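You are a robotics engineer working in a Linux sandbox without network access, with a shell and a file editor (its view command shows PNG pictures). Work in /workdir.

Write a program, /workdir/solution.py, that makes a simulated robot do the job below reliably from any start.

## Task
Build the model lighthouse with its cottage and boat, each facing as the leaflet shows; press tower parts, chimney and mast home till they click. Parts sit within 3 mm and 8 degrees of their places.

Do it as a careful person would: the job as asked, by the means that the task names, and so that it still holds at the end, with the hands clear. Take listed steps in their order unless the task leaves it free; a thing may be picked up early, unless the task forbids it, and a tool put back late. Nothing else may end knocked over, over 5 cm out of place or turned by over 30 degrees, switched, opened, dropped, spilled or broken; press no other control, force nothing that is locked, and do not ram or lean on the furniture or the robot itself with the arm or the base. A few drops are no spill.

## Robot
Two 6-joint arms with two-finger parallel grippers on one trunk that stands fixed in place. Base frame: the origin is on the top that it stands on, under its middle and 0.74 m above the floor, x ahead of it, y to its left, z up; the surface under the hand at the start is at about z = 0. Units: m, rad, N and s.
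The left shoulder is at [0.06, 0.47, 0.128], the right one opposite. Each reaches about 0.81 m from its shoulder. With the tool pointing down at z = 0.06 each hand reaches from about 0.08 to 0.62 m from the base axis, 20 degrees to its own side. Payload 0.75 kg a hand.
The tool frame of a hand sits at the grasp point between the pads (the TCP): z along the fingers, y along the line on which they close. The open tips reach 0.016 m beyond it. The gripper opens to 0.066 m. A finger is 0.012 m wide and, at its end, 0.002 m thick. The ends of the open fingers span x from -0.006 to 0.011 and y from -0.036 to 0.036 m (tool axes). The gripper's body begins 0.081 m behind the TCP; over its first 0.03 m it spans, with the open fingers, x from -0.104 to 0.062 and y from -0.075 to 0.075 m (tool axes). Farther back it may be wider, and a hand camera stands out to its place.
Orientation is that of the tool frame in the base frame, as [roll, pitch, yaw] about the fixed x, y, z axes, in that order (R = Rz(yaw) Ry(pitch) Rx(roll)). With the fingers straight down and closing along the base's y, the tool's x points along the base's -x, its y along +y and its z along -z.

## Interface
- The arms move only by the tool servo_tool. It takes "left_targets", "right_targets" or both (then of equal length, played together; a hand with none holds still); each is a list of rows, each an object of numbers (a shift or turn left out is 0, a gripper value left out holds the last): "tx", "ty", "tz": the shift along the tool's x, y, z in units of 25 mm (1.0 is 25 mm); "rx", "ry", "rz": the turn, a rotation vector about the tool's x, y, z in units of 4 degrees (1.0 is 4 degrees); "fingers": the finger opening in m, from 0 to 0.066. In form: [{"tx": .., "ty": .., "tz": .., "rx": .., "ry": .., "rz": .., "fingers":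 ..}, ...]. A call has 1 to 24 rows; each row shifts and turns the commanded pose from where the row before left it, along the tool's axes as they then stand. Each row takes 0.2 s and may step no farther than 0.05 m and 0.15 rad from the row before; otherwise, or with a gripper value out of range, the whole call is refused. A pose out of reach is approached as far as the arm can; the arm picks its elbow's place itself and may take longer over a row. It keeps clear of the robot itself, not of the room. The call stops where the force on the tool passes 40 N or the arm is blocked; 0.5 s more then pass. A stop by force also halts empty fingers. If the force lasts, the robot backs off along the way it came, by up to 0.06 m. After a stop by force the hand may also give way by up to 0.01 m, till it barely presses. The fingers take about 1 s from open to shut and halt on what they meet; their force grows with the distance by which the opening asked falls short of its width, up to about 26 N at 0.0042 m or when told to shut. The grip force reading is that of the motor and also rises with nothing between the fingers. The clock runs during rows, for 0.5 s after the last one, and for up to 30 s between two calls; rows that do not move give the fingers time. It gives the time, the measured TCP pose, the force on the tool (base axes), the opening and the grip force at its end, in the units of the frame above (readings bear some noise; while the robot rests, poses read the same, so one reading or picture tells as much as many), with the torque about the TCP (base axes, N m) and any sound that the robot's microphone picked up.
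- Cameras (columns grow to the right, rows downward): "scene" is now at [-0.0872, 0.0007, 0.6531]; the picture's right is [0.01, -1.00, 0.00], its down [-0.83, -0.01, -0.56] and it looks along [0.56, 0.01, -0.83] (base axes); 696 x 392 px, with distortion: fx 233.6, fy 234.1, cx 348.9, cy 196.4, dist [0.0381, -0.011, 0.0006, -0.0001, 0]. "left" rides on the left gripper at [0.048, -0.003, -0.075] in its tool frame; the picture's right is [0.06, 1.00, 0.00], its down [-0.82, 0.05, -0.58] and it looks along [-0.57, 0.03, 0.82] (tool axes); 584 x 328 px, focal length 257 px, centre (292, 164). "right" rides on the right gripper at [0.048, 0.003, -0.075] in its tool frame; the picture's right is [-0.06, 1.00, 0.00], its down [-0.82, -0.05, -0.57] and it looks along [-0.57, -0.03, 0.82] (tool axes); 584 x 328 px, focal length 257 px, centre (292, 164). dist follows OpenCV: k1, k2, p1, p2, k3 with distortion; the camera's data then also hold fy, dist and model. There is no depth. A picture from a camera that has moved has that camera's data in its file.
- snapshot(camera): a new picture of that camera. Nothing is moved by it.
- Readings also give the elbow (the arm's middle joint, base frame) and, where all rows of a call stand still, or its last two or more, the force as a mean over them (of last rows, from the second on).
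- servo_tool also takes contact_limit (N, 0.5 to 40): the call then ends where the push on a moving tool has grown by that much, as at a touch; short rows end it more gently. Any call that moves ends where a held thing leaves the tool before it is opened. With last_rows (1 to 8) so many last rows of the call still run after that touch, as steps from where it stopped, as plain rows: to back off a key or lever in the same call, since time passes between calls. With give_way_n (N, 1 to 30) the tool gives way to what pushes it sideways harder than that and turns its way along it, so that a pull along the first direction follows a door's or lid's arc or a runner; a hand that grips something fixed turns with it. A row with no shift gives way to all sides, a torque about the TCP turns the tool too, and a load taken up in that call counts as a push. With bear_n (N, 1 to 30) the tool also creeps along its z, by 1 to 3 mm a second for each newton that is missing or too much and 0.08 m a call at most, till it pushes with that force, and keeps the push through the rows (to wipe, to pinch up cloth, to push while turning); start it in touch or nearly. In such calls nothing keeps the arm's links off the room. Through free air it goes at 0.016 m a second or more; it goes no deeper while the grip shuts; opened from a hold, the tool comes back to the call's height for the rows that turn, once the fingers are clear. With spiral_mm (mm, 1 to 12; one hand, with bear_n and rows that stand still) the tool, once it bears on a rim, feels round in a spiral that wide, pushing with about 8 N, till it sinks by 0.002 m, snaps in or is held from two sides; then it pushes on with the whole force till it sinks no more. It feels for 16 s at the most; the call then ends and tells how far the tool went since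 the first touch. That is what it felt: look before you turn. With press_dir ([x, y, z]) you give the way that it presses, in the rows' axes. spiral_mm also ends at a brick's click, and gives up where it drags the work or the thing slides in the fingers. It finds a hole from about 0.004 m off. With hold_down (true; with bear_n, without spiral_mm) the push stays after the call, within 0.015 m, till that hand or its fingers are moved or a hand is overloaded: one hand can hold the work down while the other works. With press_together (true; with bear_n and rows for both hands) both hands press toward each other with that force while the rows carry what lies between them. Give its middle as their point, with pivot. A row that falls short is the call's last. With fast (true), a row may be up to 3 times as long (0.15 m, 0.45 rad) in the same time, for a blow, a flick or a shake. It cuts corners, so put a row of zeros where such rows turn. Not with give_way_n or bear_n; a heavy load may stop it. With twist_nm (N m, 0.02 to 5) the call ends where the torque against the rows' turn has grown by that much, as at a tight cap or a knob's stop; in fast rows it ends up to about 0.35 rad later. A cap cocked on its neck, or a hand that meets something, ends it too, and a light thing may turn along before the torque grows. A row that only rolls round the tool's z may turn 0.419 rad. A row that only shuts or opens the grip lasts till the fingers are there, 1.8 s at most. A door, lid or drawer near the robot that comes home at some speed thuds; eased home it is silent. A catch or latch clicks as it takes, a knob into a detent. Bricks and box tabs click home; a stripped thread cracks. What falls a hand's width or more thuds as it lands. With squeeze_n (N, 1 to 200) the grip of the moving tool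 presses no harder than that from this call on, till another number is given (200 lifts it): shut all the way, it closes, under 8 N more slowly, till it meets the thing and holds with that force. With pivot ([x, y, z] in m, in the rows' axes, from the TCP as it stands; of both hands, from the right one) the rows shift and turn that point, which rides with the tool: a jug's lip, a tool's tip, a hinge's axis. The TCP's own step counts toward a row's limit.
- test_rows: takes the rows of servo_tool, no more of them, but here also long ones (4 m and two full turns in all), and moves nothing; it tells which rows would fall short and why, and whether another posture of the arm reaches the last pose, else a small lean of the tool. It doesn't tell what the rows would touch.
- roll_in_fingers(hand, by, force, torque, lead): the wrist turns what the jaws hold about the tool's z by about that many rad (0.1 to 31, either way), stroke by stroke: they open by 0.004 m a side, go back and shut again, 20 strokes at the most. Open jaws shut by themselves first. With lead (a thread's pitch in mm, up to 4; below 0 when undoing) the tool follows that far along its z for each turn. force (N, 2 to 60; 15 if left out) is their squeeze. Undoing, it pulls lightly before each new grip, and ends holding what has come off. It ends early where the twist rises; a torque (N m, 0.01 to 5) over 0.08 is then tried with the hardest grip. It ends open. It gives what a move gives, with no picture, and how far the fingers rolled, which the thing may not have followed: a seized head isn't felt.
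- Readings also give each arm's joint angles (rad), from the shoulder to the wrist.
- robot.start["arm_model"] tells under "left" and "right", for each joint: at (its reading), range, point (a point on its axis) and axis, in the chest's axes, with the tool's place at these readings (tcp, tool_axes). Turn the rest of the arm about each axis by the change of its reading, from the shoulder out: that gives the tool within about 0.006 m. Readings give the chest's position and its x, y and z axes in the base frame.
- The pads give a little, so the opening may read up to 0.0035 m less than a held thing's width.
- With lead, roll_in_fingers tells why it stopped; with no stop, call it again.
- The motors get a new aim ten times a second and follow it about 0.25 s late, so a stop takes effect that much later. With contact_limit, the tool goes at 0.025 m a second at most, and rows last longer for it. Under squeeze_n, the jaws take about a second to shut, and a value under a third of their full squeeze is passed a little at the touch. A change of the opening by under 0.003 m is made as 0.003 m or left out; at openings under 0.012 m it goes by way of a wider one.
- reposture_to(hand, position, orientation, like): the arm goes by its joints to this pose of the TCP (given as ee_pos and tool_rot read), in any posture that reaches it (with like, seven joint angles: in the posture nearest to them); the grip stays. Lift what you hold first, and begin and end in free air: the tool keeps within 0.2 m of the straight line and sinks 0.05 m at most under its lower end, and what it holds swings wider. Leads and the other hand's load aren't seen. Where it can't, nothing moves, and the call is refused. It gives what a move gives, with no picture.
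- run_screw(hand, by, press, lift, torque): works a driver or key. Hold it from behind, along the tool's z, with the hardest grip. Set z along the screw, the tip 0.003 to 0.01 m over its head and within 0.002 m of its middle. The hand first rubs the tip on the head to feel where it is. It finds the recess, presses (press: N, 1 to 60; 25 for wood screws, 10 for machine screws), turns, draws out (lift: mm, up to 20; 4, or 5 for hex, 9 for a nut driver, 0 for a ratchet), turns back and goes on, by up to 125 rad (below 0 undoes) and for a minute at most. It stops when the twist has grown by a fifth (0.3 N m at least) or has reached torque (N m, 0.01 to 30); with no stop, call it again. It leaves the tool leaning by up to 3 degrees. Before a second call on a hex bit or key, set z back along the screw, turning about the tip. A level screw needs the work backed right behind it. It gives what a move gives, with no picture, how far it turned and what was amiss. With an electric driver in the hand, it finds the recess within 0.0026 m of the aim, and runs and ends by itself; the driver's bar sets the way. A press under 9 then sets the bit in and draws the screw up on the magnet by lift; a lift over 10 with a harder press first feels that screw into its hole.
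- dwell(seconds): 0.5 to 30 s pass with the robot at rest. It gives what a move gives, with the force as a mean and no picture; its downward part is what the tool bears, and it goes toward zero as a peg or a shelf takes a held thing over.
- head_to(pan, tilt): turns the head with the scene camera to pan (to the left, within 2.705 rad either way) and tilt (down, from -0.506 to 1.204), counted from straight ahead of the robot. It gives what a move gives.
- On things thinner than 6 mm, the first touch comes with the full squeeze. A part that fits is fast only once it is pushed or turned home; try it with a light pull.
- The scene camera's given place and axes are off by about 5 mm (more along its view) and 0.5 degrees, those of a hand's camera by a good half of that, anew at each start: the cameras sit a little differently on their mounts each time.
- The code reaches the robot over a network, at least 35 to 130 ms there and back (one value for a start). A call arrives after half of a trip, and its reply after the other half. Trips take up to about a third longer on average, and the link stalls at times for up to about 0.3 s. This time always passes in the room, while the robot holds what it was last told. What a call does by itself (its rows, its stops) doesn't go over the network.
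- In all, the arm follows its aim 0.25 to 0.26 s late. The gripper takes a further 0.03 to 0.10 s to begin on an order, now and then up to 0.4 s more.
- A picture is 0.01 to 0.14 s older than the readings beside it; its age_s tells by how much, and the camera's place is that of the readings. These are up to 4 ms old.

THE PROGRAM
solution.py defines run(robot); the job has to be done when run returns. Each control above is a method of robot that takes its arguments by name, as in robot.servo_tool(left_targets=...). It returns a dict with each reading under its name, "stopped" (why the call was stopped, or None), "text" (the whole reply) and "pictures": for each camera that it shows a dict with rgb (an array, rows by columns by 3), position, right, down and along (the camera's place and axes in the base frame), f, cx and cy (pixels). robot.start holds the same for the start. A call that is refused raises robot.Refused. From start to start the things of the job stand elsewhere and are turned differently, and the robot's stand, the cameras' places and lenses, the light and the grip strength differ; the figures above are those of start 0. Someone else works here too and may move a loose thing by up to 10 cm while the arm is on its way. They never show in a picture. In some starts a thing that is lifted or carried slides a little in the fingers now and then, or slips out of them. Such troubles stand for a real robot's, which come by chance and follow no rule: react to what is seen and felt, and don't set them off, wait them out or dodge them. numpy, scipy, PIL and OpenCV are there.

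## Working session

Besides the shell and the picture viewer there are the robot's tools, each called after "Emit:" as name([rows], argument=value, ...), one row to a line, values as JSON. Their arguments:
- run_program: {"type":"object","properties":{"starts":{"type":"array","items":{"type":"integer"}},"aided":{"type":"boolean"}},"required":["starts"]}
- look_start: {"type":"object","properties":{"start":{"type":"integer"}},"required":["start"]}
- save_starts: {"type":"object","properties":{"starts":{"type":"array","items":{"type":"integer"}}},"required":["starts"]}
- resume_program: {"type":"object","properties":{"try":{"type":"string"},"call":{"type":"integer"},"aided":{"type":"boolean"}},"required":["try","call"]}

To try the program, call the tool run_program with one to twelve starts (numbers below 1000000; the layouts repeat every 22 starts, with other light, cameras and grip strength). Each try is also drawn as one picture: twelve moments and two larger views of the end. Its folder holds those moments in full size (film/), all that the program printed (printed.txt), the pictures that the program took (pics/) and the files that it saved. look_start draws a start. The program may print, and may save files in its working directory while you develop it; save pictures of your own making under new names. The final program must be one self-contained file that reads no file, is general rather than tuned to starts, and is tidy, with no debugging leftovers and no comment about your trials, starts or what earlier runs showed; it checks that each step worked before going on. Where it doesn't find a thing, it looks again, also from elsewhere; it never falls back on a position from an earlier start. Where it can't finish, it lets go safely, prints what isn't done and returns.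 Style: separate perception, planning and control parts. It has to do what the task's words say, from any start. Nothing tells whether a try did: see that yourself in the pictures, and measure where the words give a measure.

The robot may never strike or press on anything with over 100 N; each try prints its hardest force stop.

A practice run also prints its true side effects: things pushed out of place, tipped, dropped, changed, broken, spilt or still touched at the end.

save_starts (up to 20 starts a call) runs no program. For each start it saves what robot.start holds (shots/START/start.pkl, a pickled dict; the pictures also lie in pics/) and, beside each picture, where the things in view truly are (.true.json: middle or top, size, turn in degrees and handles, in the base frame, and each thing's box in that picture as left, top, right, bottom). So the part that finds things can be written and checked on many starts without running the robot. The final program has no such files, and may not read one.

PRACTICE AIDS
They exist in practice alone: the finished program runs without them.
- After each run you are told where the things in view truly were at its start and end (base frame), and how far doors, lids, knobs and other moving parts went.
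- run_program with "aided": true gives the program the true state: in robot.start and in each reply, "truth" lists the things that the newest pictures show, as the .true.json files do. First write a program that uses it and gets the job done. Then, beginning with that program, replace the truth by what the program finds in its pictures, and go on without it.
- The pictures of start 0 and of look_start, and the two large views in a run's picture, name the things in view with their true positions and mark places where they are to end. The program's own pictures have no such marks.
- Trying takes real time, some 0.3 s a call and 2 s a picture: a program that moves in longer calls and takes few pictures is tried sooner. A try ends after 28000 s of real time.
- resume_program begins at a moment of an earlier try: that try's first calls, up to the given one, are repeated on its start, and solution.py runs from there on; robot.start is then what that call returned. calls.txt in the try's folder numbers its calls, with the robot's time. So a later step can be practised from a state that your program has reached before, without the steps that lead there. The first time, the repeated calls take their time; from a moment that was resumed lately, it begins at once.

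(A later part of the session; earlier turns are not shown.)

```bash
cd /workdir; cat src/64_holds.py src/70_arm.py
```

```text
# ======================================================================================
# Planning: grasps and regrasps
# ======================================================================================

STIFFNESS = np.array([50, 370, 330, 40, 145, 40])   # of the joints, in N m / rad
PAD = np.array([2.5, 0, 16]) * MM                   # the middle of the fingers' ends in the tool frame
TIP_CORNERS = PAD + np.array([(-6, 0, 0), (6, 0, 0)]) * MM
CARRYING_LEAN, PRESSING_LEAN = 62 * DEG, 92 * DEG   # so far the fingers may lean from straight down
BLIND_LEAN = -25 * DEG                              # at this lean the camera looks along a held piece and misses its tilt
REGRASP, GRAZE = 4, 20                              # the costs of one more move, and of nearly touching something


@dataclass(eq=False)
class Hold:
    """A way to grip a piece."""
    tool: np.ndarray        # in the piece's frame
    contact: np.ndarray     # likewise, midway between the pads
    width: float
    exact: bool             # the piece stays as it is when the fingers close
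    cost: float


def level_from_above(upward, lean=CARRYING_LEAN):
    """Whether a tool points down enough and closes level; upward is the vertical in the tool's frame."""
    return (upward[..., 2] < -np.cos(lean)) & (np.abs(upward[..., 1]) < 0.14)


def hold_at(contact, rotation, bite, resting):
    """The tool's pose with a contact so far behind the fingertips, raised to keep them off the ground in all resting poses."""
    tool = frame(contact - rotation @ (PAD - UP * bite), rotation)
    for rest in resting:
        if level_from_above(rest[2, :3] @ rotation):
            tool = shifted(tool, rest[2, :3] * max(2.2 * MM - apply(rest @ tool, TIP_CORNERS)[:, 2].min(), 0))
    return tool


@lru_cache
def exact_holds(kind):
    resting = [pose for rest in rests(kind) for pose in (spun(kind, rest) if abs(rest[2, 2]) < 0.97 else [rest])]
    return [Hold(hold_at(np.array(contact) * MM, rotation, bite * MM, resting), np.array(contact) * MM, width * MM, True, cost)
            for cost, grips in ((0, kind.grips), (4, kind.spare_grips)) for azimuth, width, contact, bite in grips
            for rotation in leaning(azimuth * DEG, np.arange(-180, 180, 5) * DEG)]


@lru_cache
def top_holds(kind):
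    """Ways to press a piece with the lower corners of the fingertips on its top, in line with its axis."""
    width, contact = kind.top[0] * MM, UP * kind.top[1] * MM
    return [Hold(frame(contact - rotation @ TIP_CORNERS[int(lean > 0)], rotation), contact, width, True, 0)
            for azimuth, *_ in kind.grips for lean in np.r_[-60:-9:5, 10:61:5] for rotation in [leaning(azimuth * DEG, lean * DEG)]]


def pinches(kind, pose):
    """Rough holds from all round, in the middle and at the near end, good enough to shift a piece on the ground."""
    pose, middle = spun(kind, pose)[0], np.array(kind.grips[0][2]) * MM
    rest, hull = shifted(pose, -UP * apply(pose, kind.mesh.hull)[:, 2].min()), kind.mesh.hull - middle
    holds = []
    for azimuth in np.arange(0, 360, 360 if kind.round and abs(pose[2, 2]) > 0.97 else 10) * DEG:
        ahead, across = turn(2, azimuth).T[:2] @ pose[:3, :3]
        width, near = 2 * np.abs(hull @ across).max(), (hull @ ahead).min() + 0.015
        for shift in ([0, near] if near < -0.005 else [0]) if width < WIDE_OPEN - 0.006 else []:
            contact = middle + shift * ahead
            holds += [Hold(hold_at(contact, rotation, 3 * MM, [rest]), contact, width, False, 1.5 - 60 * shift)
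                      for rotation in pose[:3, :3].T @ leaning(azimuth, np.array([0, 20, 35, 42, 47, 50, 53, 56]) * DEG)]
    return holds


def opening_for(width, fitting=False):
    return min(width + (np.clip(0.4 * width, 0.005, 0.009) if fitting else 0.016), WIDE_OPEN)


def approach(kind, tool, fitting):
    """The shifts from a tool's pose at a piece to the station just over it, and to the one clear of it."""
    back = -tool[..., :3, 2]
    sideways = back[..., 2:] < np.cos(CARRYING_LEAN + 0.5 * DEG)
    over = np.where(sideways, 0.03 * back, UP * ((kind.rise + 14) if fitting else 20) * MM)
    return over, over + np.where(sideways | fitting, 0.04 * back, 0.025 * back + 0.03 * UP)


def yielding(side, joints, force):
    """How far the joints give under a force that the fingertips exert."""
    matrix = jacobian(side, joints)
    torque = np.cross(forward(side, joints)[..., :3, :3] @ (PAD / 2), force)
    return ((matrix[..., :3, :] * force[:, None]).sum(-2) + (matrix[..., 3:, :] * torque[..., None]).sum(-2)) / STIFFNESS


def spun(kind, pose):
    """The poses of a piece that differ from this one only by its symmetry, as far as they suit a level grip."""
    if not kind.round:
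        return pose @ frame(rotation=turn(2, np.arange(kind.fold) * 2 * np.pi / kind.fold))
    angles = np.arange(0, 360, 10) * DEG if abs(pose[2, 2]) > 0.97 else np.arctan2(pose[2, 1], pose[2, 0]) + np.array([0, np.pi])
    poses = pose @ frame(rotation=turn(2, angles))
    if kind.reversible and pose[2, 2] < 0.97:
        return np.r_[poses, poses @ frame(2 * kind.mesh.middle, turn(1, np.pi))]
    return poses


@dataclass
class Move:
    """One arm takes a piece from where it is and puts it elsewhere."""
    thing: Thing
    side: str
    hold: Hold
    source: np.ndarray      # the poses of the piece; a round one is turned about its axis to suit the hold
    target: np.ndarray
    final: bool             # the target is its seat


class Station:
    """A place where a piece is picked up or put down, fitted or only pressed, with the cost for each arm and hold."""

    def __init__(self, world, thing, holds, pose, fitting=False, pressing=False):
        self.world, self.thing, self.holds, self.checked = world, thing, holds, False
        self.fitting, self.pressing = fitting, pressing
        self.poses = spun(thing.kind, pose)
        held, exact = np.array([hold.tool for hold in holds]), np.array([hold.exact for hold in holds])
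        as_it_lies = (self.poses[:, 2, :3] @ spun(thing.kind, thing.placed())[0, 2, :3] > 0.99) & (not fitting)
        level = level_from_above(self.poses[:, 2, :3] @ held[:, :3, :3], PRESSING_LEAN if pressing else CARRYING_LEAN)
        self.hold, self.spin = np.nonzero(level & (exact[:, None] | as_it_lies))
        self.tools = self.poses[self.spin] @ held[self.hold]
        self.shifts = [0 * UP, *approach(thing.kind, self.tools, fitting)]
        self.joints = {side: np.array([world.tools[side].joints_for(shifted(self.tools, shift)) for shift in self.shifts])
                       for side in SIDES}
        self.costs = {side: self.posture_costs(side) + np.array([hold.cost for hold in holds])[self.hold] for side in SIDES}

    def posture_costs(self, side):
        joints = self.joints[side]
        lean = np.arctan2(-self.tools[:, 2, 0], -self.tools[:, 2, 2])
        cost = strain(joints).max(0) + np.where(np.ptp(joints, axis=0).max(1) < 0.9, 0, np.inf)
        if self.pressing:
            cost += (lean / (50 * DEG)) ** 2 + 2 * (lean > CARRYING_LEAN)
        else:
            cost += ((lean - 22 * DEG) / ((30 if self.fitting else 50) * DEG)) ** 2
            cost += 5 * self.fitting * np.exp(-((lean - BLIND_LEAN) / (15 * DEG)) ** 2)
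        if (self.fitting or self.pressing) and self.thing.kind.clicks:
            cost += (norm(yielding(side, joints[0], -20 * UP)) / 0.045) ** 2
        return np.where(np.isfinite(cost), cost, np.inf)

    def check(self, least=0.0):
        """Adds the cost of coming close to other things; gaps under the least aren't allowed. The balls are a little too large."""
        room, widths = Room(self.world, without=[self.thing]), np.array([hold.width for hold in self.holds])[self.hold].round(3)
        for side in SIDES:
            for width in np.unique(widths[np.isfinite(self.costs[side])]):
                some = np.flatnonzero(np.isfinite(self.costs[side]) & (widths == width))
                joints = self.joints[side][:, some]
                hand = np.vstack([hand_balls(opening_for(width, self.fitting)), hand_balls(width)[len(HAND_BALLS):]])
                balls = arm_balls(self.world.tools[side], np.r_[joints, [joints[1:].mean(0)]], hand)
                gaps, radii = room.gaps(balls).min(0), balls[0, ..., 3]
                wanted = 3 * MM + 0.35 * radii
                lifted = carried(shifted(self.poses[self.spin[some]], self.shifts[2][some]), piece_balls(self.thing.kind))
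                load = FAR if self.pressing else room.gaps(lifted).min(1)
                cost = shortfall(gaps, wanted, wanted).sum(1) + GRAZE * (gaps.min(1) < 0) + shortfall(load, 0.015, 0.015)
                self.costs[side][some] += np.where(((gaps + 0.12 * radii).min(1) > least) & (load > 0), cost, np.inf)
        self.checked = True

    def table(self):
        """The least cost for each arm and hold."""
        table = np.full((2, len(self.holds)), np.inf)
        for row, side in zip(table, SIDES):
            np.minimum.at(row, self.hold, self.costs[side])
        return table.ravel()

    def pose_for(self, side, hold):
        return self.poses[self.spin[np.where(self.hold == hold, self.costs[side], np.inf).argmin()]]


def free_spots(world, thing, shared=False, count=12):
    """Level places, spread over the reach of either arm or of both, where a piece can be put with room around it."""
    places, radius = ground_grid(0.005 if shared else 0.01), thing.kind.mesh.radius
    reaches = np.sort([norm((places - SHOULDER[side])[:, :2]) for side in SIDES], 0)
    places = places[world.ground.firm(places, radius + 0.04) & (reaches[0] > 0.33) & (places[:, 0] > 0.22)
                    & (np.abs(places[:, 1]) < 0.5) & (reaches[1] < 0.73 if shared else reaches[0] < 0.66)]
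    places[:, 2] = world.floor(places)
    room = Room(world, without=[thing])
    ring = np.c_[turn(2, np.arange(12) * 30 * DEG)[:, 0] * (radius + (0.003 if shared else 0.008)), np.full(12, MM)]
    even = room.gaps(carried(frame(places + 0.008 * UP), np.r_[ring, ring * (0.5, 0.5, 1, 1)])).min(1) > 0.006
    even &= np.ptp(world.floor((places[:, None] + ring[:, :3]).reshape(-1, 3)).reshape(len(places), -1), axis=1) == 0
    places = places[even & (shared | (places[:, 2] < SEA_TOP * MM / 2))]
    space = room.gaps(carried(frame(places + 0.03 * UP), ring * (1.5, 1.5, 1, 0))).mean(1)
    spots, apart = [], np.full(len(places), 0.15)
    while len(spots) < count and len(places) and apart.max() > 0.015:
        spots.append(places[(apart * space ** 2).argmax()])
        apart = np.minimum(apart, norm(places - spots[-1]))
    return spots


def spare_stations(world, thing, holds, resting, suitable=lambda spot: True):
    spots = free_spots(world, thing) + free_spots(world, thing, True, 16)
    return [Station(world, thing, holds, shifted(pose, spot)) for spot in filter(suitable, spots)
            for rest in resting for pose in orientations(thing.kind, rest, 30)]


def first_move(source, ways, goals, penalties=0):
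    """The cost and the first move of the cheapest chain from the source, maybe by way of other stations, to one of the goals."""
    stations = [source, *ways, *goals]
    tables = np.array([station.table() for station in stations]) + penalties
    while True:
        to_go = np.where(np.arange(len(stations)) > len(ways), 0, np.inf)
        for _ in range(4):
            to_go = np.minimum(to_go, REGRASP + (tables + (tables + to_go[:, None]).min(0)).min(1))
        if np.isinf(to_go[0]):
            return np.inf, None
        holds, chain, onward = [], [0], (tables + to_go[:, None]).min(0)
        while to_go[chain[-1]]:
            holds.append((tables[chain[-1]] + onward).argmin())
            chain.append((tables[:, holds[-1]] + to_go).argmin())
        unchecked = [index for index in chain if not stations[index].checked]
        if not unchecked:
            side, hold = divmod(holds[0], len(source.holds))
            side, target = SIDES[side], stations[chain[1]]
            return to_go[0], Move(source.thing, side, source.holds[hold], source.pose_for(side, hold),
                                  target.pose_for(side, hold), target.fitting)
        for index in unchecked:
            stations[index].check()
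            tables[index] = stations[index].table() + penalties


def shunned(holds, failed):
    """Extra costs for the holds that are like those of moves that have failed."""
    axes = np.array([hold.tool[:3, 2] for hold in holds])
    costs = np.zeros((len(SIDES), len(holds)))
    for move in failed:
        costs[SIDES.index(move.side)] += 1.5 * (axes @ move.hold.tool[:3, 2] > 0.99)
    return costs.ravel()


def stable_rests(kind):
    """The resting poses in which a piece can be left; the beacon stands upright only in its holder."""
    return rests(kind)[1:2] if kind.stand == "holder" else [
        rest for rest in rests(kind) if (np.abs(np.abs(rest[2, :3]).max() - 1) < 0.01 and not (kind.lathed and rest[2, 2] < -0.9))]


def move_to_seat(world, thing, failed):
    """The cost of bringing a piece to its seat, and the next move: straight there, or to another place if no one hold does well.

    A piece whose facing matters but isn't clear is first stood up in the open, so that it can be seen.
    """
    kind, pose, holds = thing.kind, thing.placed(), exact_holds(thing.kind)

    def goals():
        if kind.facings > 1 and not (thing.faced and thing.upright()) and not world.on_peg(thing):
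            return spare_stations(world, thing, holds, rests(kind)[:1], lambda spot: norm(spot - thing.middle()) > 0.06)
        return [Station(world, thing, holds, world.seat(kind), True)]

    cost, move = first_move(Station(world, thing, holds, pose), [], goals(), shunned(holds, failed))
    if cost < 2 * REGRASP + 3 or world.on_peg(thing):
        return cost, move
    holds, resting = holds + pinches(kind, pose), stable_rests(kind)
    ways = spare_stations(world, thing, holds, resting[:1] if thing.upright() else resting)
    return first_move(Station(world, thing, holds, pose), ways, goals(), shunned(holds, failed))


def move_aside(world, thing, places, distance):
    """A move that takes a piece so far away from some places, or None."""
    holds = exact_holds(thing.kind)
    goals = spare_stations(world, thing, holds, [nearest_rest(thing.kind, thing.placed())], lambda spot: norm(spot - places).min() > distance)
    return first_move(Station(world, thing, holds, thing.placed()), [], goals)[1]


def plan_move(world, thing, failed=()):
    """The next move for a piece, or one that takes a loose piece out of its way."""
    (cost, move), ends = move_to_seat(world, thing, failed), np.array([thing.middle(), world.seat(thing.kind)[:3, 3]])
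    for other in dict.fromkeys(world.near(ends[0], 0.18) + world.near(ends[1], 0.1)):
        if cost > GRAZE + 2 * REGRASP and other is not thing and other.kind.on and other.parent is None:
            other.lost = True
            helps = move_to_seat(world, thing, failed)[0] + 0.75 * GRAZE < cost
            other.lost = False
            aside = move_aside(world, other, ends, 0.2) if helps else None
            if aside is not None:
                return aside
    if move is None:
        raise Trouble(f"no arm can bring the {thing.name} to its place")
    return move


def plan_press(world, thing, holds, failed=()):
    """The best of these holds on a piece that is on its peg, or None."""
    station = Station(world, thing, holds, thing.placed(), pressing=True)
    station.check()
    costs = station.table() + shunned(holds, failed)
    if costs.min() > 3 * GRAZE:
        return None
    side, hold = divmod(costs.argmin(), len(holds))
    pose = station.pose_for(SIDES[side], hold)
    return Move(thing, SIDES[side], holds[hold], pose, pose, True)


def plan_onward(world, move, seat):
    """The rest of a move, with the piece just as the fingers now have it: to its seat if wanted and possible, else to the ground."""
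    thing, side = move.thing, move.side
    hold = Hold(inverse(thing.pose), move.hold.contact, move.hold.width, True, 0)
    for resting in [None] * seat + [stable_rests(thing.kind)[:1], rests(thing.kind), [thing.placed()]]:
        stations = [Station(world, thing, [hold], world.seat(thing.kind), True)] if resting is None else spare_stations(
            world, thing, [hold], [lying(thing.kind, -rest[2, :3]) for rest in resting])
        for station in stations:
            station.check(-2 * MM)
        best = min(stations, key=lambda station: station.costs[side].min(initial=np.inf), default=None)
        if best and np.isfinite(best.costs[side].min(initial=np.inf)):
            return Move(thing, side, hold, move.source, best.pose_for(side, 0), best.fitting)
    raise Trouble(f"there is no place to put the {thing.name} down")
# ======================================================================================
# Control: one arm
# ======================================================================================

ROW_SHIFT, ROW_TURN = 0.025, 4 * DEG
LAG_RISING = np.array([3, -8, 0, 8, 7, 8]) * 0.001    # by so much the command leads a joint whose angle grows
LAG_FALLING = np.array([-3, -31, -12, -8, -7, -8]) * 0.001
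LAG_RESTING = (LAG_RISING + LAG_FALLING) / 2
SHOULDER_SLACK = (-0.024, -0.009)    # a shoulder whose command leads it by anything between these stays put
SHOULDER_BLOCKED = 0.012             # one that lags by more than this bears on something


class Arm:
    """Moves one soft arm, keeping track of the pose that it has been told to take."""

    def __init__(self, robot, world, side):
        self.robot, self.world, self.side, self.tool = robot, world, side, world.tools[side]
        self.command = reading(robot.start, side)
        self.aim = self.tool.joints    # where the joints are meant to be
        self.reply = robot.start

    def digest(self, reply):
        for side in SIDES:
            self.world.tools[side].note(joints_in(reply, side))
            self.world.openings[side] = reply[side + "_opening"]
        self.reply = self.world.hear(reply)
        if reply["stopped"]:
            self.command, self.aim = reading(reply, self.side), self.tool.joints
            raise Trouble(reply["stopped"])

    def send(self, commands, fingers=None):
        """Plays commanded joint angles as rows."""
        poses = [self.command]
        for pose in forward(self.side, np.array(commands)):
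            last, step = poses[-1], difference(pose, poses[-1])
            count = int(max(norm(step[:3]) / 0.048, norm(step[3:]) / 0.145)) + 1
            poses += [nudge(last, step * share) for share in np.arange(1, count + 1) / count]
        for first in range(0, len(poses) - 1, 24):
            batch = poses[first:first + 25]
            steps = [difference(inverse(last) @ pose, np.eye(4)) / np.repeat([ROW_SHIFT, ROW_TURN], 3) for last, pose in zip(batch, batch[1:])]
            rows = [dict(zip(("tx", "ty", "tz", "rx", "ry", "rz"), step.tolist())) for step in steps]
            if fingers is not None:
                rows[0]["fingers"] = float(np.clip(fingers, 0, WIDE_OPEN))
            reply = self.robot.servo_tool(**{self.side + "_targets": rows})
            self.command = batch[-1]
            self.digest(reply)
            if norm(difference(self.command, reading(reply, self.side)) / np.repeat([0.06, 0.4], 3)) > 1:
                self.command, self.aim = reading(reply, self.side), self.tool.joints
                self.sync(self.aim + LAG_RESTING)
                raise Trouble(f"the {self.side} arm is held back")

    def sync(self, command):
        """Sets the command outright by the robot's own joint move, as rows only ever add to it."""
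        pose = forward(self.side, command)
        try:
            reply = self.robot.reposture_to(hand=self.side, position=pose[:3, 3].tolist(), like=np.insert(command, 2, 0).tolist(),
                                            orientation=Rotation.from_matrix(pose[:3, :3]).as_euler("xyz").tolist())
        except self.robot.Refused:
            return
        self.command = pose
        self.digest(reply)

    def commanded(self):
        joints = backward(self.side, self.command)
        return joints if np.abs(joints - self.tool.joints).max() < 0.6 else self.tool.joints

    def sweep(self, start, end, pace, eased=False):
        """Commands along the straight line between two sets of joint angles, at most a pace apart."""
        if not np.isfinite(end).all():
            raise Trouble(f"the {self.side} arm can't reach so far")
        count = 1
        while True:
            shares = np.linspace(0, 1, count + 1)
            line = start + (end - start) * (shares - eased * np.sin(2 * np.pi * shares) / 9)[:, None]
            poses = forward(self.side, line)
            steps = np.array([difference(after, before) for before, after in zip(poses, poses[1:])])
            excess = max(norm(steps[:, :3]).max() / pace, norm(steps[:, 3:]).max() / min(6 * pace, 0.14))
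            if excess <= 1:
                return list(line[1:])
            count = max(count + 1, int(count * excess))

    def follow(self, path, pace=0.04):
        """Moves through sets of joint angles, leading each joint by what its friction will hold back."""
        commands, start = [self.commanded()], self.tool.joints
        for end in path:
            lag = np.where(np.abs(end - start) < 0.002, commands[-1] - start, np.where(end > start, LAG_RISING, LAG_FALLING))
            commands += self.sweep(commands[-1], start + lag, 0.03)
            commands += self.sweep(start + lag, end + lag, pace, eased=True)
            start = end
        self.aim = start
        self.send(commands[1:])

    def travel(self, goal):
        """Goes to these joint angles round whatever is in the way."""
        if not np.isfinite(goal).all():
            raise Trouble(f"the {self.side} arm can't reach so far")
        self.follow(plan_path(self.world, self.side, goal))
        self.sync(self.commanded())

    def creep(self, aim):
        """A short step that also makes up for most of the error left by the last."""
        command = self.commanded() + aim - self.aim + 0.6 * (self.aim - self.tool.joints)
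        way = aim[1] - self.tool.joints[1]
        if abs(way) > 0.003:
            command[1] = max(command[1], aim[1] + SHOULDER_SLACK[1]) if way > 0 else min(command[1], aim[1] + SHOULDER_SLACK[0])
        self.aim = aim
        self.command_to(command)
        if command[1] - self.tool.joints[1] > SHOULDER_BLOCKED:
            raise Trouble(f"something is in the way of the {self.side} hand")

    def command_to(self, command):
        self.send(self.sweep(self.commanded(), command, 0.005))

    def relax(self):
        """Stops pushing, and stays where it is."""
        self.aim = self.tool.joints
        self.command_to(self.aim + LAG_RESTING)

    def force(self):
        return norm(np.array(self.reply[self.side + "_contact_force"]))

    def error(self):
        """How far the fingertips are from where they are meant to be."""
        return apply(self.tool.placed(), PAD / 2) - apply(self.tool.at(self.aim), PAD / 2)

    def grip(self, opening):
        self.send([self.commanded()] * 2, fingers=opening)

    def shoot(self):
        return self.world.take(self.world.hear(self.robot.snapshot(camera=self.side))["pictures"][self.side], self.side)


class Stroke:
    """Lowers and lifts the tool by the shoulder, whose lag tells the force, while the waist and the wrist steer it sideways."""

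    STEERING = [0, 1, 3, 4]
    BREAKAWAY = 0.006    # beyond the lag at which the shoulder comes to rest
    SWAY = np.array([0, 0, 0, 0, 0.010, 0])    # enough to rock a small piece under the fingertips

    def __init__(self, arm):
        self.arm, self.stay = arm, arm.commanded()

    def matrix(self):
        return jacobian(self.arm.side, self.arm.tool.joints)[:3]

    def landing(self, point, height):
        """Where the shoulder takes a point of the tool when it lowers it to a height."""
        way = self.matrix()[:, 1]
        return (point + way * (height - point[2]) / way[2])[:2]

    def steer(self, shift):
        self.stay[self.STEERING] += np.linalg.pinv(self.matrix()[:, self.STEERING]) @ shift

    def send(self, lag, brace=0):
        command = self.stay + brace
        command[1] = self.arm.tool.joints[1] + lag
        self.arm.aim = self.arm.tool.joints
        self.arm.command_to(command)

    def push(self, force, borne, sway=0):
        """Sinks by a little, or pushes with this force. The other joints are braced for the force that is borne."""
        per_newton = yielding(self.arm.side, self.arm.tool.joints, -UP)
        self.send(LAG_RISING[1] + self.BREAKAWAY + force * per_newton[1], borne * per_newton + sway * self.SWAY)

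    def lift(self, effort):
        self.send(LAG_FALLING[1] - effort * self.BREAKAWAY)
```

```bash
cd /workdir; cat src/80_scout.py src/90_job.py
```

```text
# ======================================================================================
# Control: looking around
# ======================================================================================

HEAD_POSES = ((0, 0.9), (0.3, 0.75), (-0.3, 0.75), (0, 1.15), (0, 0.55))    # pan and tilt
SEARCH_PLACES = ((0.62, 0.25), (0.65, 0.05), (0.42, 0.3), (0.38, 0.05), (0.42, -0.3), (0.62, -0.3), (0.65, -0.1),
                 (0.5, 0.5), (0.25, 0.2), (0.25, -0.2), (0.5, -0.5))
STANDINGS = ((0.2, spread(1.5 * MM, 3 * DEG)), (1, spread(3 * MM, 7 * DEG)), (1, spread(6 * MM, 18 * DEG)))    # share of the peg's height, doubt
FACING_EVIDENCE = 800    # in pixels times log odds
PARKED = np.array([0.0, -0.25, 1.55, 0, 1.3, 0])


def oblique_and_new(target, shots, slant=35 * DEG, fronts=np.zeros((1, 3))):
    """Rates lines of sight: best are those at a slant, well apart from the earlier shots' and against the fronts."""
    earlier = np.reshape([shot.sight(target) for shot in shots], (-1, 3))

    def merit(sights):
        apart = np.arccos(np.clip(sights @ earlier.T, -1, 1)).min(1, initial=1.2)
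        return 3 * apart - ((np.arccos(-sights[:, 2]) - slant) / (18 * DEG)) ** 2 + 9 * np.maximum(-sights @ fronts.T, 0).mean(1)
    return merit


class Scout:
    """Takes the cameras where they are needed, and keeps the world up to date."""

    def __init__(self, robot, world, arms):
        self.robot, self.world, self.arms = robot, world, arms
        self.blanks = {kind: [] for kind in PARTS}    # places where a close look didn't find a part

    def park(self, side):
        if np.abs(self.arms[side].tool.joints - PARKED).max() > 0.15:
            self.arms[side].travel(PARKED)

    def call(self, side):
        """Gives an arm the table to itself."""
        if not self.world.held(OTHER[side]):
            self.park(OTHER[side])
        return self.arms[side]

    def overview(self, pan, tilt):
        self.world.hear(self.robot.head_to(pan=pan, tilt=tilt))
        return View(self.world.hear(self.robot.snapshot(camera="scene"))["pictures"]["scene"])

    def spot(self, view, kind, names, allowed):
        """Looks for large things of one kind in a picture of the whole table."""
        world = self.world
        for guess in [] if all(map(world.knows, names)) else guess_places(world, [view], kind, [np.eye(4)], allowed, len(names) + 1):
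            wanted = [name for name in names if not world.knows(name)]
            if wanted and guess.score > 0.38 and not taken(world, kind, guess.pose):
                world.put(wanted[0], kind, guess.pose, resting_doubt(kind, guess.pose, 10 * MM, 1.5 * DEG))
        return all(map(world.knows, names))

    def survey_table(self):
        """Finds the leaflet's stand, gets the arms out of the picture, and finds the island, the trays and any clutter."""
        world = self.world
        for pose in HEAD_POSES:
            if world.knows("leaflet") or self.spot(self.overview(*pose), KINDS["leaflet"], ["leaflet"], lambda places: places[:, 0] < 0.45):
                break
        for side in SIDES:
            self.park(side)
        for pose in HEAD_POSES:
            view = self.overview(*pose)
            if self.spot(view, KINDS["island"], ["island"], in_workspace):
                world.ground.survey(view, world.present(), world.things["island"].middle())
                complete = self.spot(view, KINDS["tray"], ["first tray", "second tray"], lambda places: places[:, 0] < world.ground.far_edge() - 0.08)
                world.ground.survey(view, world.present(), world.things["island"].middle())
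                if complete:
                    return
        if not world.knows("island"):
            raise Trouble("the island isn't to be seen")

    def look(self, arm, things, shifted=()):
        """Takes a picture and fits things in it, in this order; shifted tells how far some may have been shifted."""
        shot = arm.shoot()
        for thing in dict.fromkeys(things):
            self.world.sight(shot, thing, dict(shifted).get(thing))
        return shot

    def visit(self, sides, target, distance, merit):
        """Takes a hand's camera to a view of a target; gives the arm, or None."""
        plan = plan_view(self.world, [side for side in sides if not self.world.held(side)], target, distance, merit)
        if plan is None:
            return None
        arm = self.call(plan[0])
        if self.world.openings[arm.side] < WIDE_OPEN - 0.004:
            arm.grip(WIDE_OPEN)
        with suppress(Trouble):
            arm.travel(plan[1])
            return arm
        return None

    def survey_kit(self):
        """Looks at the island and the trays with both hands, which also shows where the hands truly are."""
        world, shots = self.world, []
        for side in SIDES:
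            fixtures = [thing for thing in world.present() if thing.kind.name in ("island", "tray")]
            for thing in fixtures:
                if thing.kind.name == "island" or thing.placed()[1, 3] * SHOULDER[side][1] > 0:
                    target, earlier = thing.placed()[:3, 3], []
                    for _ in range(2):
                        arm = self.visit([side], target, 0.16 + 0.85 * thing.kind.mesh.radius, oblique_and_new(target, earlier))
                        if arm is not None:
                            earlier.append(self.look(arm, [thing] + [other for other in fixtures if other is not thing]))
                    shots += earlier
        return shots

    def landmarks(self, place, but=None):
        """The known things around a place by which a camera can tell where it is, the island first."""
        things = [thing for thing in self.world.near(place, 0.13) if thing is not but and thing.kind.name != "leaflet"]
        return [self.world.things["island"]] + things[:7]

    def audit(self, shot):
        """Gives the things that matter which a shot should show, but doesn't. Loose ones are lost, fitted ones suspect."""
        gone = [thing for thing in shot.absent if thing.parent is None or (thing.home and not thing.kind.clicks)]
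        for thing in gone:
            thing.lost, thing.suspect, thing.home = not thing.home, thing.home, False
        return [thing for thing in gone if thing.kind.on or thing.kind.large]

    def possible(self, kind, places):
        """Whether a part is worth looking for at these places."""
        blanks = np.reshape(self.blanks[kind], (-1, 1, 3))
        reach = np.min([norm((places - SHOULDER[side])[:, :2]) for side in SIDES], 0)
        return self.world.ground.firm(places, 0) & (reach > 0.22) & (norm((places - blanks)[..., :2]) > 0.02).all(0)

    def take_stock(self):
        """Finds all parts; those that aren't clear from afar get a closer look."""
        world = self.world
        for thing, score in identify(world, world.views(self.survey_kit()), first_rests, self.possible, (0.55, 0.4)).items():
            if score < 0.55:
                self.examine(thing)
        self.search(first_rests)
        for thing in world.present():
            if thing.kind.stand and thing.upright():
                place = thing.placed()[:3, 3] * (1, 1, 0)
                world.put(thing.kind.stand, KINDS[thing.kind.stand], frame(place + UP * world.floor(place[None])), spread(MM, DEG), thing)

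    def examine(self, thing):
        """Looks at a loose piece from close by till it is clear how it lies and faces, or that it isn't there."""
        world, kind, shots, fronts, place = self.world, thing.kind, [], np.zeros((1, 3)), thing.middle()
        thing.faced = False
        for _ in range(6):
            arm = self.visit(SIDES, place, 0.15, oblique_and_new(place, shots, 40 * DEG, fronts))
            if arm is None:
                break
            shots.append(self.look(arm, self.landmarks(place, thing)))
            if len(shots) <= 2:
                score = recognise(world, world.views(shots), thing, place)
                if thing.lost or (len(shots) == 1 and (score < 0.6 or not thing.upright())):
                    continue
            elif thing.lost:
                break
            if kind.facings > 1 and thing.upright():
                poses, scores = facings(world, world.views(shots), thing)
                likely = poses[scores > -FACING_EVIDENCE]
                thing.pose, fronts = poses[scores.argmax()], -likely[:, :3, 1]
                thing.faced = (likely[:, :3, 0] @ thing.pose[:3, 0]).min() > np.cos(12 * DEG)
            if (world.sight(shots[-1], thing) or 0) > GOOD_FIT and (thing.faced or kind.facings == 1 or not thing.upright()):
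                break
        thing.lost |= not shots
        thing.examined = not thing.lost
        if thing.lost:
            self.blanks[kind].append(place)

    def inspect(self, thing):
        """Looks from two sides how a piece stands at its place. It is lost if it isn't there."""
        world, shots, place = self.world, [], self.world.own_seat(thing)[:3, 3]
        if world.clicked(thing):
            return world.reseat(thing, 0, STANDINGS[0][1])
        thing.lost, thing.suspect, thing.home = True, False, False
        for _ in range(2):
            arm = self.visit(SIDES, place, 0.17, oblique_and_new(place, shots, 60 * DEG))
            if arm is None:
                break
            shots.append(self.look(arm, self.landmarks(place)))
            for height, doubt in STANDINGS if thing.lost else ():
                world.reseat(thing, height * thing.kind.depth * MM, doubt)
                thing.lost = (world.sight(shots[-1], thing) or 0) < GOOD_FIT
                if not thing.lost:
                    break
            else:
                world.sight(shots[-1], thing) if thing.known() else None
        if any(shot.qualities.get(thing.name, 1) < 0.5 for shot in shots):
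            reconsider(world, world.views(shots), thing)
        thing.examined = not thing.lost

    def accept(self, thing):
        """Enters that a piece sits in its place."""
        world, support = self.world, self.world.things[thing.kind.on]
        play = (0.15 * DEG, 0.15 * DEG, 1.5 * DEG) if thing.kind.clicks else (0.3 * DEG, 0.3 * DEG, 3 * DEG)
        world.belief.measure(thing, support, world.own_seat(thing), np.linalg.inv(spread(0.3 * MM, play)))
        thing.home, thing.suspect = True, False

    def review(self):
        """Looks again at the pieces that no click holds. Those that have left their places become suspect."""
        world = self.world
        for root in [kind for kind in PARTS if kind.on == "island" and not kind.clicks]:
            things = [thing for thing in world.fitted() if stack(thing.kind)[0] is root and not thing.kind.clicks]
            place = things[-1].middle()
            arm = self.visit(SIDES, place, 0.19, oblique_and_new(place, [], 50 * DEG))
            if arm is not None:
                shot = self.look(arm, self.landmarks(place) + things, dict.fromkeys(things, STANDINGS[1][1]))
                for thing in things:
                    if thing in shot.absent or not world.sits(thing):
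                        thing.home, thing.suspect = False, True

    def search(self, resting):
        """Looks for the missing parts: around the places where they were last seen, and then all over the table."""
        world, shots, lasts, visits = self.world, [], {}, Counter()
        places = [np.array([x, y, 0]) for x, y in SEARCH_PLACES]
        while places:
            missing = [kind for kind in PARTS if not world.knows(kind.name)]
            if not missing:
                return
            for kind in missing:
                if kind.name in world.things and not self.blanks[kind]:
                    lasts.setdefault(kind, world.things[kind.name].middle() * (1, 1, 0))
            kind = min(missing, key=lambda kind: visits[kind] + 3 * (kind not in lasts))
            places.sort(key=lambda place: norm(place - lasts.get(kind, place)))
            target = lasts[kind] if kind in lasts and visits[kind] < 3 else places.pop(0)
            visits[kind] += 1
            arm = self.visit(SIDES, target, 0.26, oblique_and_new(target, shots[-2:], 25 * DEG))
            if arm is not None:
                shots.append(self.look(arm, self.landmarks(target)))
                self.audit(shots[-1])
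                self.find_fixtures()
                thresholds = (0.5, 0.2) if len(shots) > 1 else (0.6,)
                for thing in identify(world, world.views(shots[-2:]), resting, self.possible, thresholds):
                    self.examine(thing)

    def find_fixtures(self):
        """Finds the island and the trays again if any of them has been moved."""
        moved = [thing for thing in self.world.things.values() if thing.lost and thing.kind.large]
        if moved:
            self.survey_table()
        for thing in moved:
            target, shots = thing.middle(), []
            for _ in range(2 * thing.known()):
                arm = self.visit(SIDES, target, 0.3, oblique_and_new(target, shots))
                if arm is not None:
                    shots.append(self.look(arm, [thing] + self.landmarks(target)))
            if not thing.known():
                del self.world.things[thing.name]

    def find_missing(self):
        self.find_fixtures()
        for _ in range(2):
            self.blanks = {kind: [] for kind in PARTS}
            self.search(rests)
        for kind in PARTS:
            if not self.world.knows(kind.name):
                raise GiveUp(f"the {kind.name} isn't to be found")
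# ======================================================================================
# Control: the job
# ======================================================================================

MOST_STEPS, MOST_PRESSES = 20, 20    # for one part


class Job:
    def __init__(self, robot):
        self.robot, self.world = robot, World(robot.start)
        self.arms = {side: Arm(robot, self.world, side) for side in SIDES}
        self.scout = Scout(robot, self.world, self.arms)
        self.handler, self.failed, self.steps = None, {kind: [] for kind in PARTS}, Counter()
        self.presses = Counter()    # how often each thing has been pressed again since it was put on
        self.weak = set()           # the things whose joints have been undone and shut again
        self.unheard = 0            # joints that wouldn't click, however they were pressed

    def pending(self):
        return [kind for kind in PARTS if kind not in [thing.kind for thing in self.world.fitted()]]

    def attempt(self, action, *arguments):
        """Tells whether an action worked, and gets clear if it didn't."""
        try:
            action(*arguments)
            return True
        except (Trouble, self.robot.Refused, np.linalg.LinAlgError) as trouble:
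            print(f"Trying again: {trouble}")
            if self.handler is not None:
                self.failed[self.handler.thing.kind].append(self.handler.move)
                with suppress(Trouble, self.robot.Refused):
                    self.handler.back_off()
            return False

    def prepare(self):
        for action in (self.brace, self.scout.survey_table, self.scout.take_stock):
            if not any(self.attempt(action) for _ in range(3)):
                raise GiveUp("the kit can't be made out")

    def brace(self):
        for arm in self.arms.values():
            arm.sync(arm.tool.joints + LAG_RESTING)

    def build(self):
        while self.pending():
            kind = self.pending()[0]
            self.step(kind)
            if kind not in self.pending():
                self.secure(self.world.things[kind.name])
            if not self.pending():
                self.attempt(self.scout.review)

    def step(self, kind):
        self.steps[kind] += 1
        if self.steps[kind] > MOST_STEPS:
            raise GiveUp(f"the {kind.name} can't be got into its place")
        self.attempt(self.advance, kind)

    def advance(self, kind):
        """Takes a part one move toward its place."""
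        world, scout, handler = self.world, self.scout, self.handler
        if handler is not None and handler.holding():
            scout.find_fixtures()
            return self.put_away()
        self.handler = None
        scout.find_fixtures()
        if kind.name in world.things and world.things[kind.name].suspect:
            scout.inspect(world.things[kind.name])
        scout.find_missing()
        thing = world.things[kind.name]
        settled = self.presses[thing] or not kind.clicks
        if thing.parent is not None and (world.clicked(thing) or (settled and world.sits(thing))):
            return scout.accept(thing)
        if world.covered(thing) or (world.on_peg(thing) and not self.presses[thing]):
            return self.press_again(thing)
        if thing.parent is None and not thing.examined and (kind.facings > 1 or not thing.upright() or self.steps[kind] > 1):
            scout.examine(thing)
            scout.find_missing()
        self.carry(thing)

    def carry(self, thing):
        self.world.clicks += min(self.world.undone(), 0)
        self.presses[thing] = 0
        thing.examined, thing.suspect = False, thing.parent is not None
        handler = self.handler = Handler(self.scout, plan_move(self.world, thing, self.failed[thing.kind]))
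        handler.grasp()
        handler.lift()
        if handler.move.final:
            handler.move = plan_onward(self.world, handler.move, True)
        handler.fit() if handler.move.final else handler.set_down()

    def press_again(self, thing):
        """Presses a piece that is on its peg, by turns on its top and in a grip."""
        self.handler, kind, ways = None, thing.kind, [(Handler, exact_holds)]
        self.scout.find_fixtures()
        if kind.top and not self.world.covered(thing):
            ways.insert((self.presses[thing] + kind.slippery) % 2, (Presser, top_holds))
        for handler, holds in ways:
            move = plan_press(self.world, thing, holds(kind), self.failed[kind])
            if move is not None:
                self.handler = handler(self.scout, move)
                self.handler.grasp()
                self.presses[thing] += 1
                return self.handler.push_home()
        self.presses[thing] += 1
        raise Trouble(f"no arm can get at the {thing.name} to press it")

    def secure(self, latest):
        """Presses fitted pieces again as long as a joint is undone. A piece clicks only when it is pressed itself."""
        world, turns, pops = self.world, Counter(), self.world.pops
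        fitted = sorted((thing for thing in world.fitted() if thing.kind.clicks),
                        key=lambda thing: (stack(thing.kind)[0] is not stack(latest.kind)[0], thing.kind is PARTS[0]))
        for _ in range(MOST_PRESSES):
            if world.pops > pops:
                turns, pops = Counter(), world.pops
            doubtful, undone = [thing for thing in fitted if (thing is latest or pops) and turns[thing] < 2], world.undone()
            if undone <= 0 or not doubtful:
                break
            thing = min(doubtful, key=lambda thing: (turns[thing], thing not in self.weak))
            turns[thing] += 1
            self.attempt(self.press_again, thing)
            self.scout.accept(thing)
            if world.undone() < undone and thing is not latest:
                self.weak.add(thing)
        self.unheard += max(world.undone(), 0)
        world.clicks, world.pops = world.clicks + max(world.undone(), 0), 0

    def wind_up(self):
        """Puts down what is still held, takes the hands away and tells what isn't done."""
        handler = self.handler
        if handler is not None and handler.holding() and not any(self.attempt(self.put_away) for _ in range(2)):
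            print(f"The {handler.thing.name} is still in the {handler.arm.side} hand.")
        self.handler = None
        for side in SIDES:
            if not self.world.held(side):
                self.attempt(self.scout.park, side)
        if self.unheard:
            print(f"Not done: {self.unheard} of the joints gave no click.")
        if self.pending():
            print("Not done: " + ", ".join(kind.name for kind in self.pending()) + ".")
        elif not self.unheard:
            print("The model is built.")

    def put_away(self):
        self.handler.move = plan_onward(self.world, self.handler.move, False)
        self.handler.set_down()


def run(robot):
    job = Job(robot)
    try:
        job.prepare()
        job.build()
    except GiveUp as reason:
        print(f"Giving up: {reason}.")
    finally:
        job.wind_up()
```

```bash
cd /workdir; cat src/85_hands.py
```

```text
# ======================================================================================
# Control: picking, fitting and pressing
# ======================================================================================

SLIPS = ((3 * MM, 7 * DEG), (7 * MM, 18 * DEG))    # so far a piece may have slid and turned in the fingers
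EMPTY = 0.0015    # fingers that shut to this opening hold nothing
TOUCH = 9         # the greatest force for trying a piece on its peg
ALOFT = 0.12      # from this height on, a small push from the side undoes the joints of the tower


def untried(misses):
    """Where a peg most likely is, from where it is thought to be, after it has been missed at these places."""
    places = np.mgrid[-4:4.1:0.25, -4:4.1:0.25].reshape(2, -1).T * MM
    nearness = np.exp(-(norm(places - np.reshape(misses, (-1, 1, 2))) / (1.3 * MM)) ** 2)
    return places[(np.log(1 - 0.7 * nearness).sum(0) - 0.5 * (norm(places) / (1.5 * MM)) ** 2).argmax()]


class Handler:
    """Carries out one move."""

    HARDEST = 30      # under more force the pads slide
    HOVER = 3 * MM    # from this height the fingers take their last look

    def __init__(self, scout, move):
        self.scout, self.world, self.move = scout, scout.world, move
        self.arm, self.thing = scout.arms[move.side], move.thing
        self.width = None     # the opening when the piece was gripped
        self.close = False    # the fingers are down among the things

    def holding(self):
        return self.thing.parent is self.arm.tool

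    def opening(self):
        return self.world.openings[self.arm.side]

    def joints(self, tool, shift=0):
        joints = self.arm.tool.joints_for(shifted(tool, shift))
        if not np.isfinite(joints).all():
            raise Trouble(f"the {self.arm.side} arm can't reach so far")
        return joints

    def glide(self, tool, start, end, steps):
        """Creeps along a line of shifts from a pose that may change as more becomes known."""
        self.close = True
        for shift in np.linspace(start, end, steps + 1)[1:]:
            self.arm.creep(self.joints(tool(), shift))

    def draw_back(self, fitting):
        arm = self.arm
        start = arm.tool.at(arm.aim)
        over, clear = approach(self.thing.kind, start, fitting)
        if np.isfinite([arm.tool.joints_for(shifted(start, shift)) for shift in (over, clear)]).all():
            self.glide(lambda: start, 0 * over, over, 4)
            arm.follow([self.joints(start, clear)], 0.012)
        else:
            arm.follow([arm.aim - (0, 0.08, 0, 0, 0, 0)], 0.008)
        self.close = False

    def watch(self, things, shifted_by):
        """Takes a look, making sure that the loose things around are still where they were."""
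        shot = self.scout.look(self.arm, things, shifted_by)
        for thing in self.scout.audit(shot):
            raise Trouble(f"the {thing.name} isn't where it was")
        return shot

    def watch_resting(self):
        thing = self.thing
        self.watch(self.scout.landmarks(thing.middle(), thing) + [thing], {thing: resting_doubt(thing.kind, thing.placed(), 4 * MM, 8 * DEG)})

    def slip_doubt(self, shift, angle):
        """The covariance of the piece if it has slid, mostly up or down, and turned about the line between the pads."""
        across = self.arm.tool.placed()[:3, 1]
        ahead = unit(np.cross(across, UP))
        carry = lever(-self.thing.placed()[:3, :3] @ self.move.hold.contact) @ np.kron(np.eye(2), np.c_[ahead, across, np.cross(ahead, across)])
        return carry @ spread(shift * np.array([0.45, 0.1, 1]), angle * np.array([0.25, 1, 0.25])) @ carry.T

    def watch_held(self, others=(), shifted_by=()):
        """Looks at how the fingers have the piece, and at other things."""
        thing = self.thing
        if abs(self.opening() - self.width) > 2.5 * MM:
            raise Trouble(f"the fingers no longer hold the {thing.name} properly")
        self.world.loosen(thing, spread(0.15 * MM, 0.25 * DEG))
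        shot = self.watch([thing, *others], {thing: self.slip_doubt(*SLIPS[0]), **dict(shifted_by)})
        if shot.qualities.get(thing.name, 1) < GOOD_FIT and (self.world.sight(shot, thing, self.slip_doubt(*SLIPS[1])) or 0) < thing.faintest:
            raise Trouble(f"the {thing.name} doesn't show where the fingers should have it")

    def grasp_pose(self):
        return self.thing.placed() @ self.move.hold.tool

    def grasp(self):
        arm, thing = self.scout.call(self.move.side), self.thing
        thing.pose = self.move.source if thing.parent is None else inverse(thing.parent.placed()) @ self.move.source
        over, clear = approach(thing.kind, self.grasp_pose(), False)
        arm.grip(opening_for(self.move.hold.width))
        arm.travel(self.joints(self.grasp_pose(), clear))
        for start, end, steps in ((clear, (clear + over) / 2, 2), ((clear + over) / 2, over, 3), (over, self.HOVER * UP, 4)):
            self.watch_resting()
            self.glide(self.grasp_pose, start, end, steps)
        self.watch_resting()
        self.close_in()

    def close_in(self):
        """Brings the open fingers the last bit to the piece, and shuts them."""
        arm, thing, hold = self.arm, self.thing, self.move.hold
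        for enough in np.array([1.2, 1.4, 1.8, 2.2, 2.8, 3.5, 5.5]) * MM:
            arm.creep(self.joints(self.grasp_pose()))
            if norm(arm.error()) < enough:
                break
        else:
            raise Trouble(f"the fingers don't get down to the {thing.name}")
        arm.grip(0)
        self.width, thing.examined = self.opening(), False
        if not max(hold.width - 0.004 if hold.exact else 0.005, EMPTY) < self.width < hold.width + 0.003:
            raise Trouble(f"the fingers don't get hold of the {thing.name}")
        self.take_hold()

    def lift(self):
        self.draw_back(self.thing.kind.rise > self.thing.kind.depth)
        self.watch_held()

    def take_hold(self):
        """Enters that the piece has been drawn between the pads and now rides with the tool."""
        world, thing, tool, hold = self.world, self.thing, self.arm.tool, self.move.hold
        centre, across, pose = tool.placed()[:3, 3], tool.placed()[:3, 1], thing.placed()
        noise = spread(0.5 * MM, (1.5 if hold.exact else 15) * DEG)
        noise[:3, :3] += np.outer(across, across) * (2 * MM) ** 2
        world.belief.attach(thing, tool, noise)
        if hold.exact:
            row = np.r_[across, np.cross(pose[:3, :3] @ hold.contact, across)]
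            middle = shifted(pose, across * ((centre - apply(pose, hold.contact)) @ across))
            world.belief.measure(thing, tool, middle, np.outer(row, row) / (0.3 * MM) ** 2)

    def let_go(self, fitting):
        """Opens the fingers, leaving the piece in its seat or on the ground."""
        arm, thing = self.arm, self.thing
        if fitting:
            self.world.reseat(thing, 0, spread(0.8 * MM, 1.5 * DEG))
        else:
            self.world.belief.attach(thing, None, spread(0.5 * MM, DEG))
        thing.suspect = fitting
        arm.grip(opening_for(self.move.hold.width, fitting))

    def back_off(self):
        """Gets clear after trouble. A piece that is no longer between the fingers is lost."""
        arm, thing = self.arm, self.thing
        arm.relax()
        if self.holding() and (thing.home or self.world.clicked(thing) or self.world.on_peg(thing)):
            self.let_go(True)
        elif self.holding():
            arm.grip(0)
            if self.opening() < EMPTY:
                self.world.belief.attach(thing, None, spread(MM, DEG))
                thing.lost, thing.suspect = True, self.move.final and norm(self.world.misfit(thing)[:2]) < 0.03
        elif self.close:
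            arm.grip(max(opening_for(self.move.hold.width), self.opening()))
        if self.close:
            self.draw_back(True)

    def lower(self, stroke, point, aim, done, most=TOUCH):
        """Lowers a point of the piece onto an aim, and on till done or till it stands firmly on something."""
        force = 0
        for _ in range(20):
            before = point()
            if done() or force > most:
                break
            if before[2] > aim[2] + 0.7 * MM and force <= 3:
                stroke.steer(0.5 * np.r_[aim[:2] - stroke.landing(before, aim[2]), 0])
            stroke.push(force, max(force - 3, 0))
            force = force + 3 if point()[2] > before[2] - 0.7 * MM else max(force - 3, 0)

    def set_down(self):
        """Puts the piece on the table or a tray."""
        arm, thing, target, hold = self.arm, self.thing, self.move.target, self.move.hold

        def tool():
            pose = target @ (inverse(thing.pose) if hold.exact else hold.tool)
            lowest = apply(pose @ thing.pose, thing.kind.mesh.hull)[:, 2].min()
            return shifted(pose, UP * (self.world.floor(target[None, :3, 3])[0] - lowest))

        over, clear = approach(thing.kind, tool(), False)
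        arm.travel(self.joints(tool(), clear))
        self.scout.look(arm, [thing] + self.scout.landmarks(target[:3, 3], thing), {thing: self.slip_doubt(*SLIPS[0])})
        self.glide(tool, clear, over, 4)
        self.glide(tool, over, 6 * MM * UP, 3)

        def point():
            return (arm.tool.placed() - tool())[:3, 3]

        self.lower(Stroke(arm), point, np.zeros(3), lambda: point()[2] < -8 * MM)
        arm.relax()
        self.let_go(False)
        self.draw_back(False)

    def surroundings(self):
        """The island, what the piece goes onto and the other fitted pieces around."""
        below = [self.world.things[kind.name] for kind in stack(self.thing.kind)[-2::-1]]
        return [self.world.things["island"], *below[:3], *[other for other in self.world.near(self.thing.middle(), 0.1) if other.home][:3]]

    def watch_fit(self):
        island = self.world.things["island"]
        self.watch_held(self.surroundings(), {island: resting_doubt(island.kind, island.placed(), 3 * MM, 1.5 * DEG)})

    def miss(self):
        return self.world.misfit(self.thing)[:3]

    def fit(self):
        """Takes the piece over its peg and tries it on, looking again after a few tries. A low piece is pressed in the same grip."""
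        thing, world, kind, misses = self.thing, self.world, self.thing.kind, []
        seat, aloft = inverse(world.seat(kind)) @ self.move.target, world.seat(kind)[2, 3] > ALOFT

        def tool():
            return world.seat(kind) @ seat @ inverse(thing.pose)

        over, clear = approach(kind, tool(), True)
        hover = UP * (kind.depth + 6) * MM
        self.arm.travel(self.joints(tool(), clear))
        self.watch_fit()
        self.glide(tool, clear, over, 4)
        for _ in range(4):
            self.watch_fit()
            self.glide(tool, over, hover, int(norm(over - hover) / (4 * MM)) + 1)
            self.watch_fit()
            if self.try_on(misses):
                return self.leave() if aloft else self.push_home()
            self.arm.relax()
            self.glide(tool, hover, over, 2)
        raise Trouble(f"the {thing.name} doesn't go onto its peg")

    def try_on(self, misses):
        """Lowers the piece a few times, each time where its peg most likely is. Tells whether it has gone on."""
        world, thing, stroke, depth = self.world, self.thing, Stroke(self.arm), self.thing.kind.depth * MM

        def entered():
            return world.clicked(thing) or self.miss()[2] < depth - 3.3 * MM

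        for _ in range(3):
            self.lower(stroke, self.miss, np.r_[untried(misses), depth], entered)
            if world.clicked(thing):
                return True
            misses.append(self.miss()[:2])
            self.watch_held()
            tilt = world.misfit(thing)[3:] * (1, 1, 0)
            if entered() and norm(tilt) < 8 * DEG:
                return True
            if norm(tilt) > 4 * DEG:    # it has tipped away from the peg
                misses.append(misses[-1] + 1.5 * MM * unit(np.cross(tilt, UP))[:2])
            stroke.steer(0.7 * np.r_[untried(misses) - self.miss()[:2], 0] * (not entered()))
            for effort in (1, 1, 2, 2, 3):
                if self.miss()[2] < depth + 2 * MM:
                    stroke.lift(effort)
            if norm(tilt) > 4 * DEG:
                break
        return False

    def leave(self):
        self.let_go(True)
        self.draw_back(True)

    def push_home(self):
        self.press()
        self.arm.relax()
        self.leave()

    def press(self):
        """Pushes straight down, harder step by step till something clicks or slides. Gives the stroke."""
        world, stroke, start, clicks = self.world, Stroke(self.arm), self.miss(), self.world.clicks
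        stroke.stay, last = self.arm.tool.joints + LAG_RESTING, start
        with suppress(Trouble):
            for force in range(3, (self.HARDEST if self.thing.kind.clicks else TOUCH) + 1, 3):
                for _ in range(4):
                    if world.clicked(self.thing) or world.clicks > clicks or self.arm.force() > 37:
                        return stroke
                    stroke.push(force, force + 1, (-1) ** force * (self.thing.kind.wobbly and force > 9))
                    now = self.miss()
                    sunk, aside, last = last[2] - now[2], (now - start) * (1, 1, 0), now
                    if now[2] < -4.5 * MM or (force > 15 and now[2] < -1.5 * MM and sunk > 1.2 * MM):
                        return stroke
                    stroke.steer(-sunk * UP - 0.7 * unit(aside) * max(norm(aside) - 0.3 * MM, 0))
                    if norm(aside) < 1.2 * MM and sunk < 1.5 * MM:
                        break
        return stroke


class Presser(Handler):
    """Presses a piece that is on its peg home with the fingertips, which leave it free to find its way."""

    HARDEST, HOVER = 42, 10 * MM

    def close_in(self):
        self.arm.grip(self.move.hold.width)

    def miss(self):
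        """How far the fingertips are beside the top of the piece, and how far over the height that it has when it is home."""
        contact = self.move.hold.contact
        top = np.r_[apply(self.thing.placed(), contact)[:2], apply(self.world.own_seat(self.thing), contact)[2]]
        return apply(self.arm.tool.placed() @ inverse(self.move.hold.tool), contact) - top

    def push_home(self):
        self.lower(Stroke(self.arm), self.miss, (self.world.misfit(self.thing)[2] + 2.5 * MM) * UP,
                   lambda: self.world.clicked(self.thing) or self.miss()[2] < -4.5 * MM, 3)
        self.press().lift(2)
        self.leave()
```

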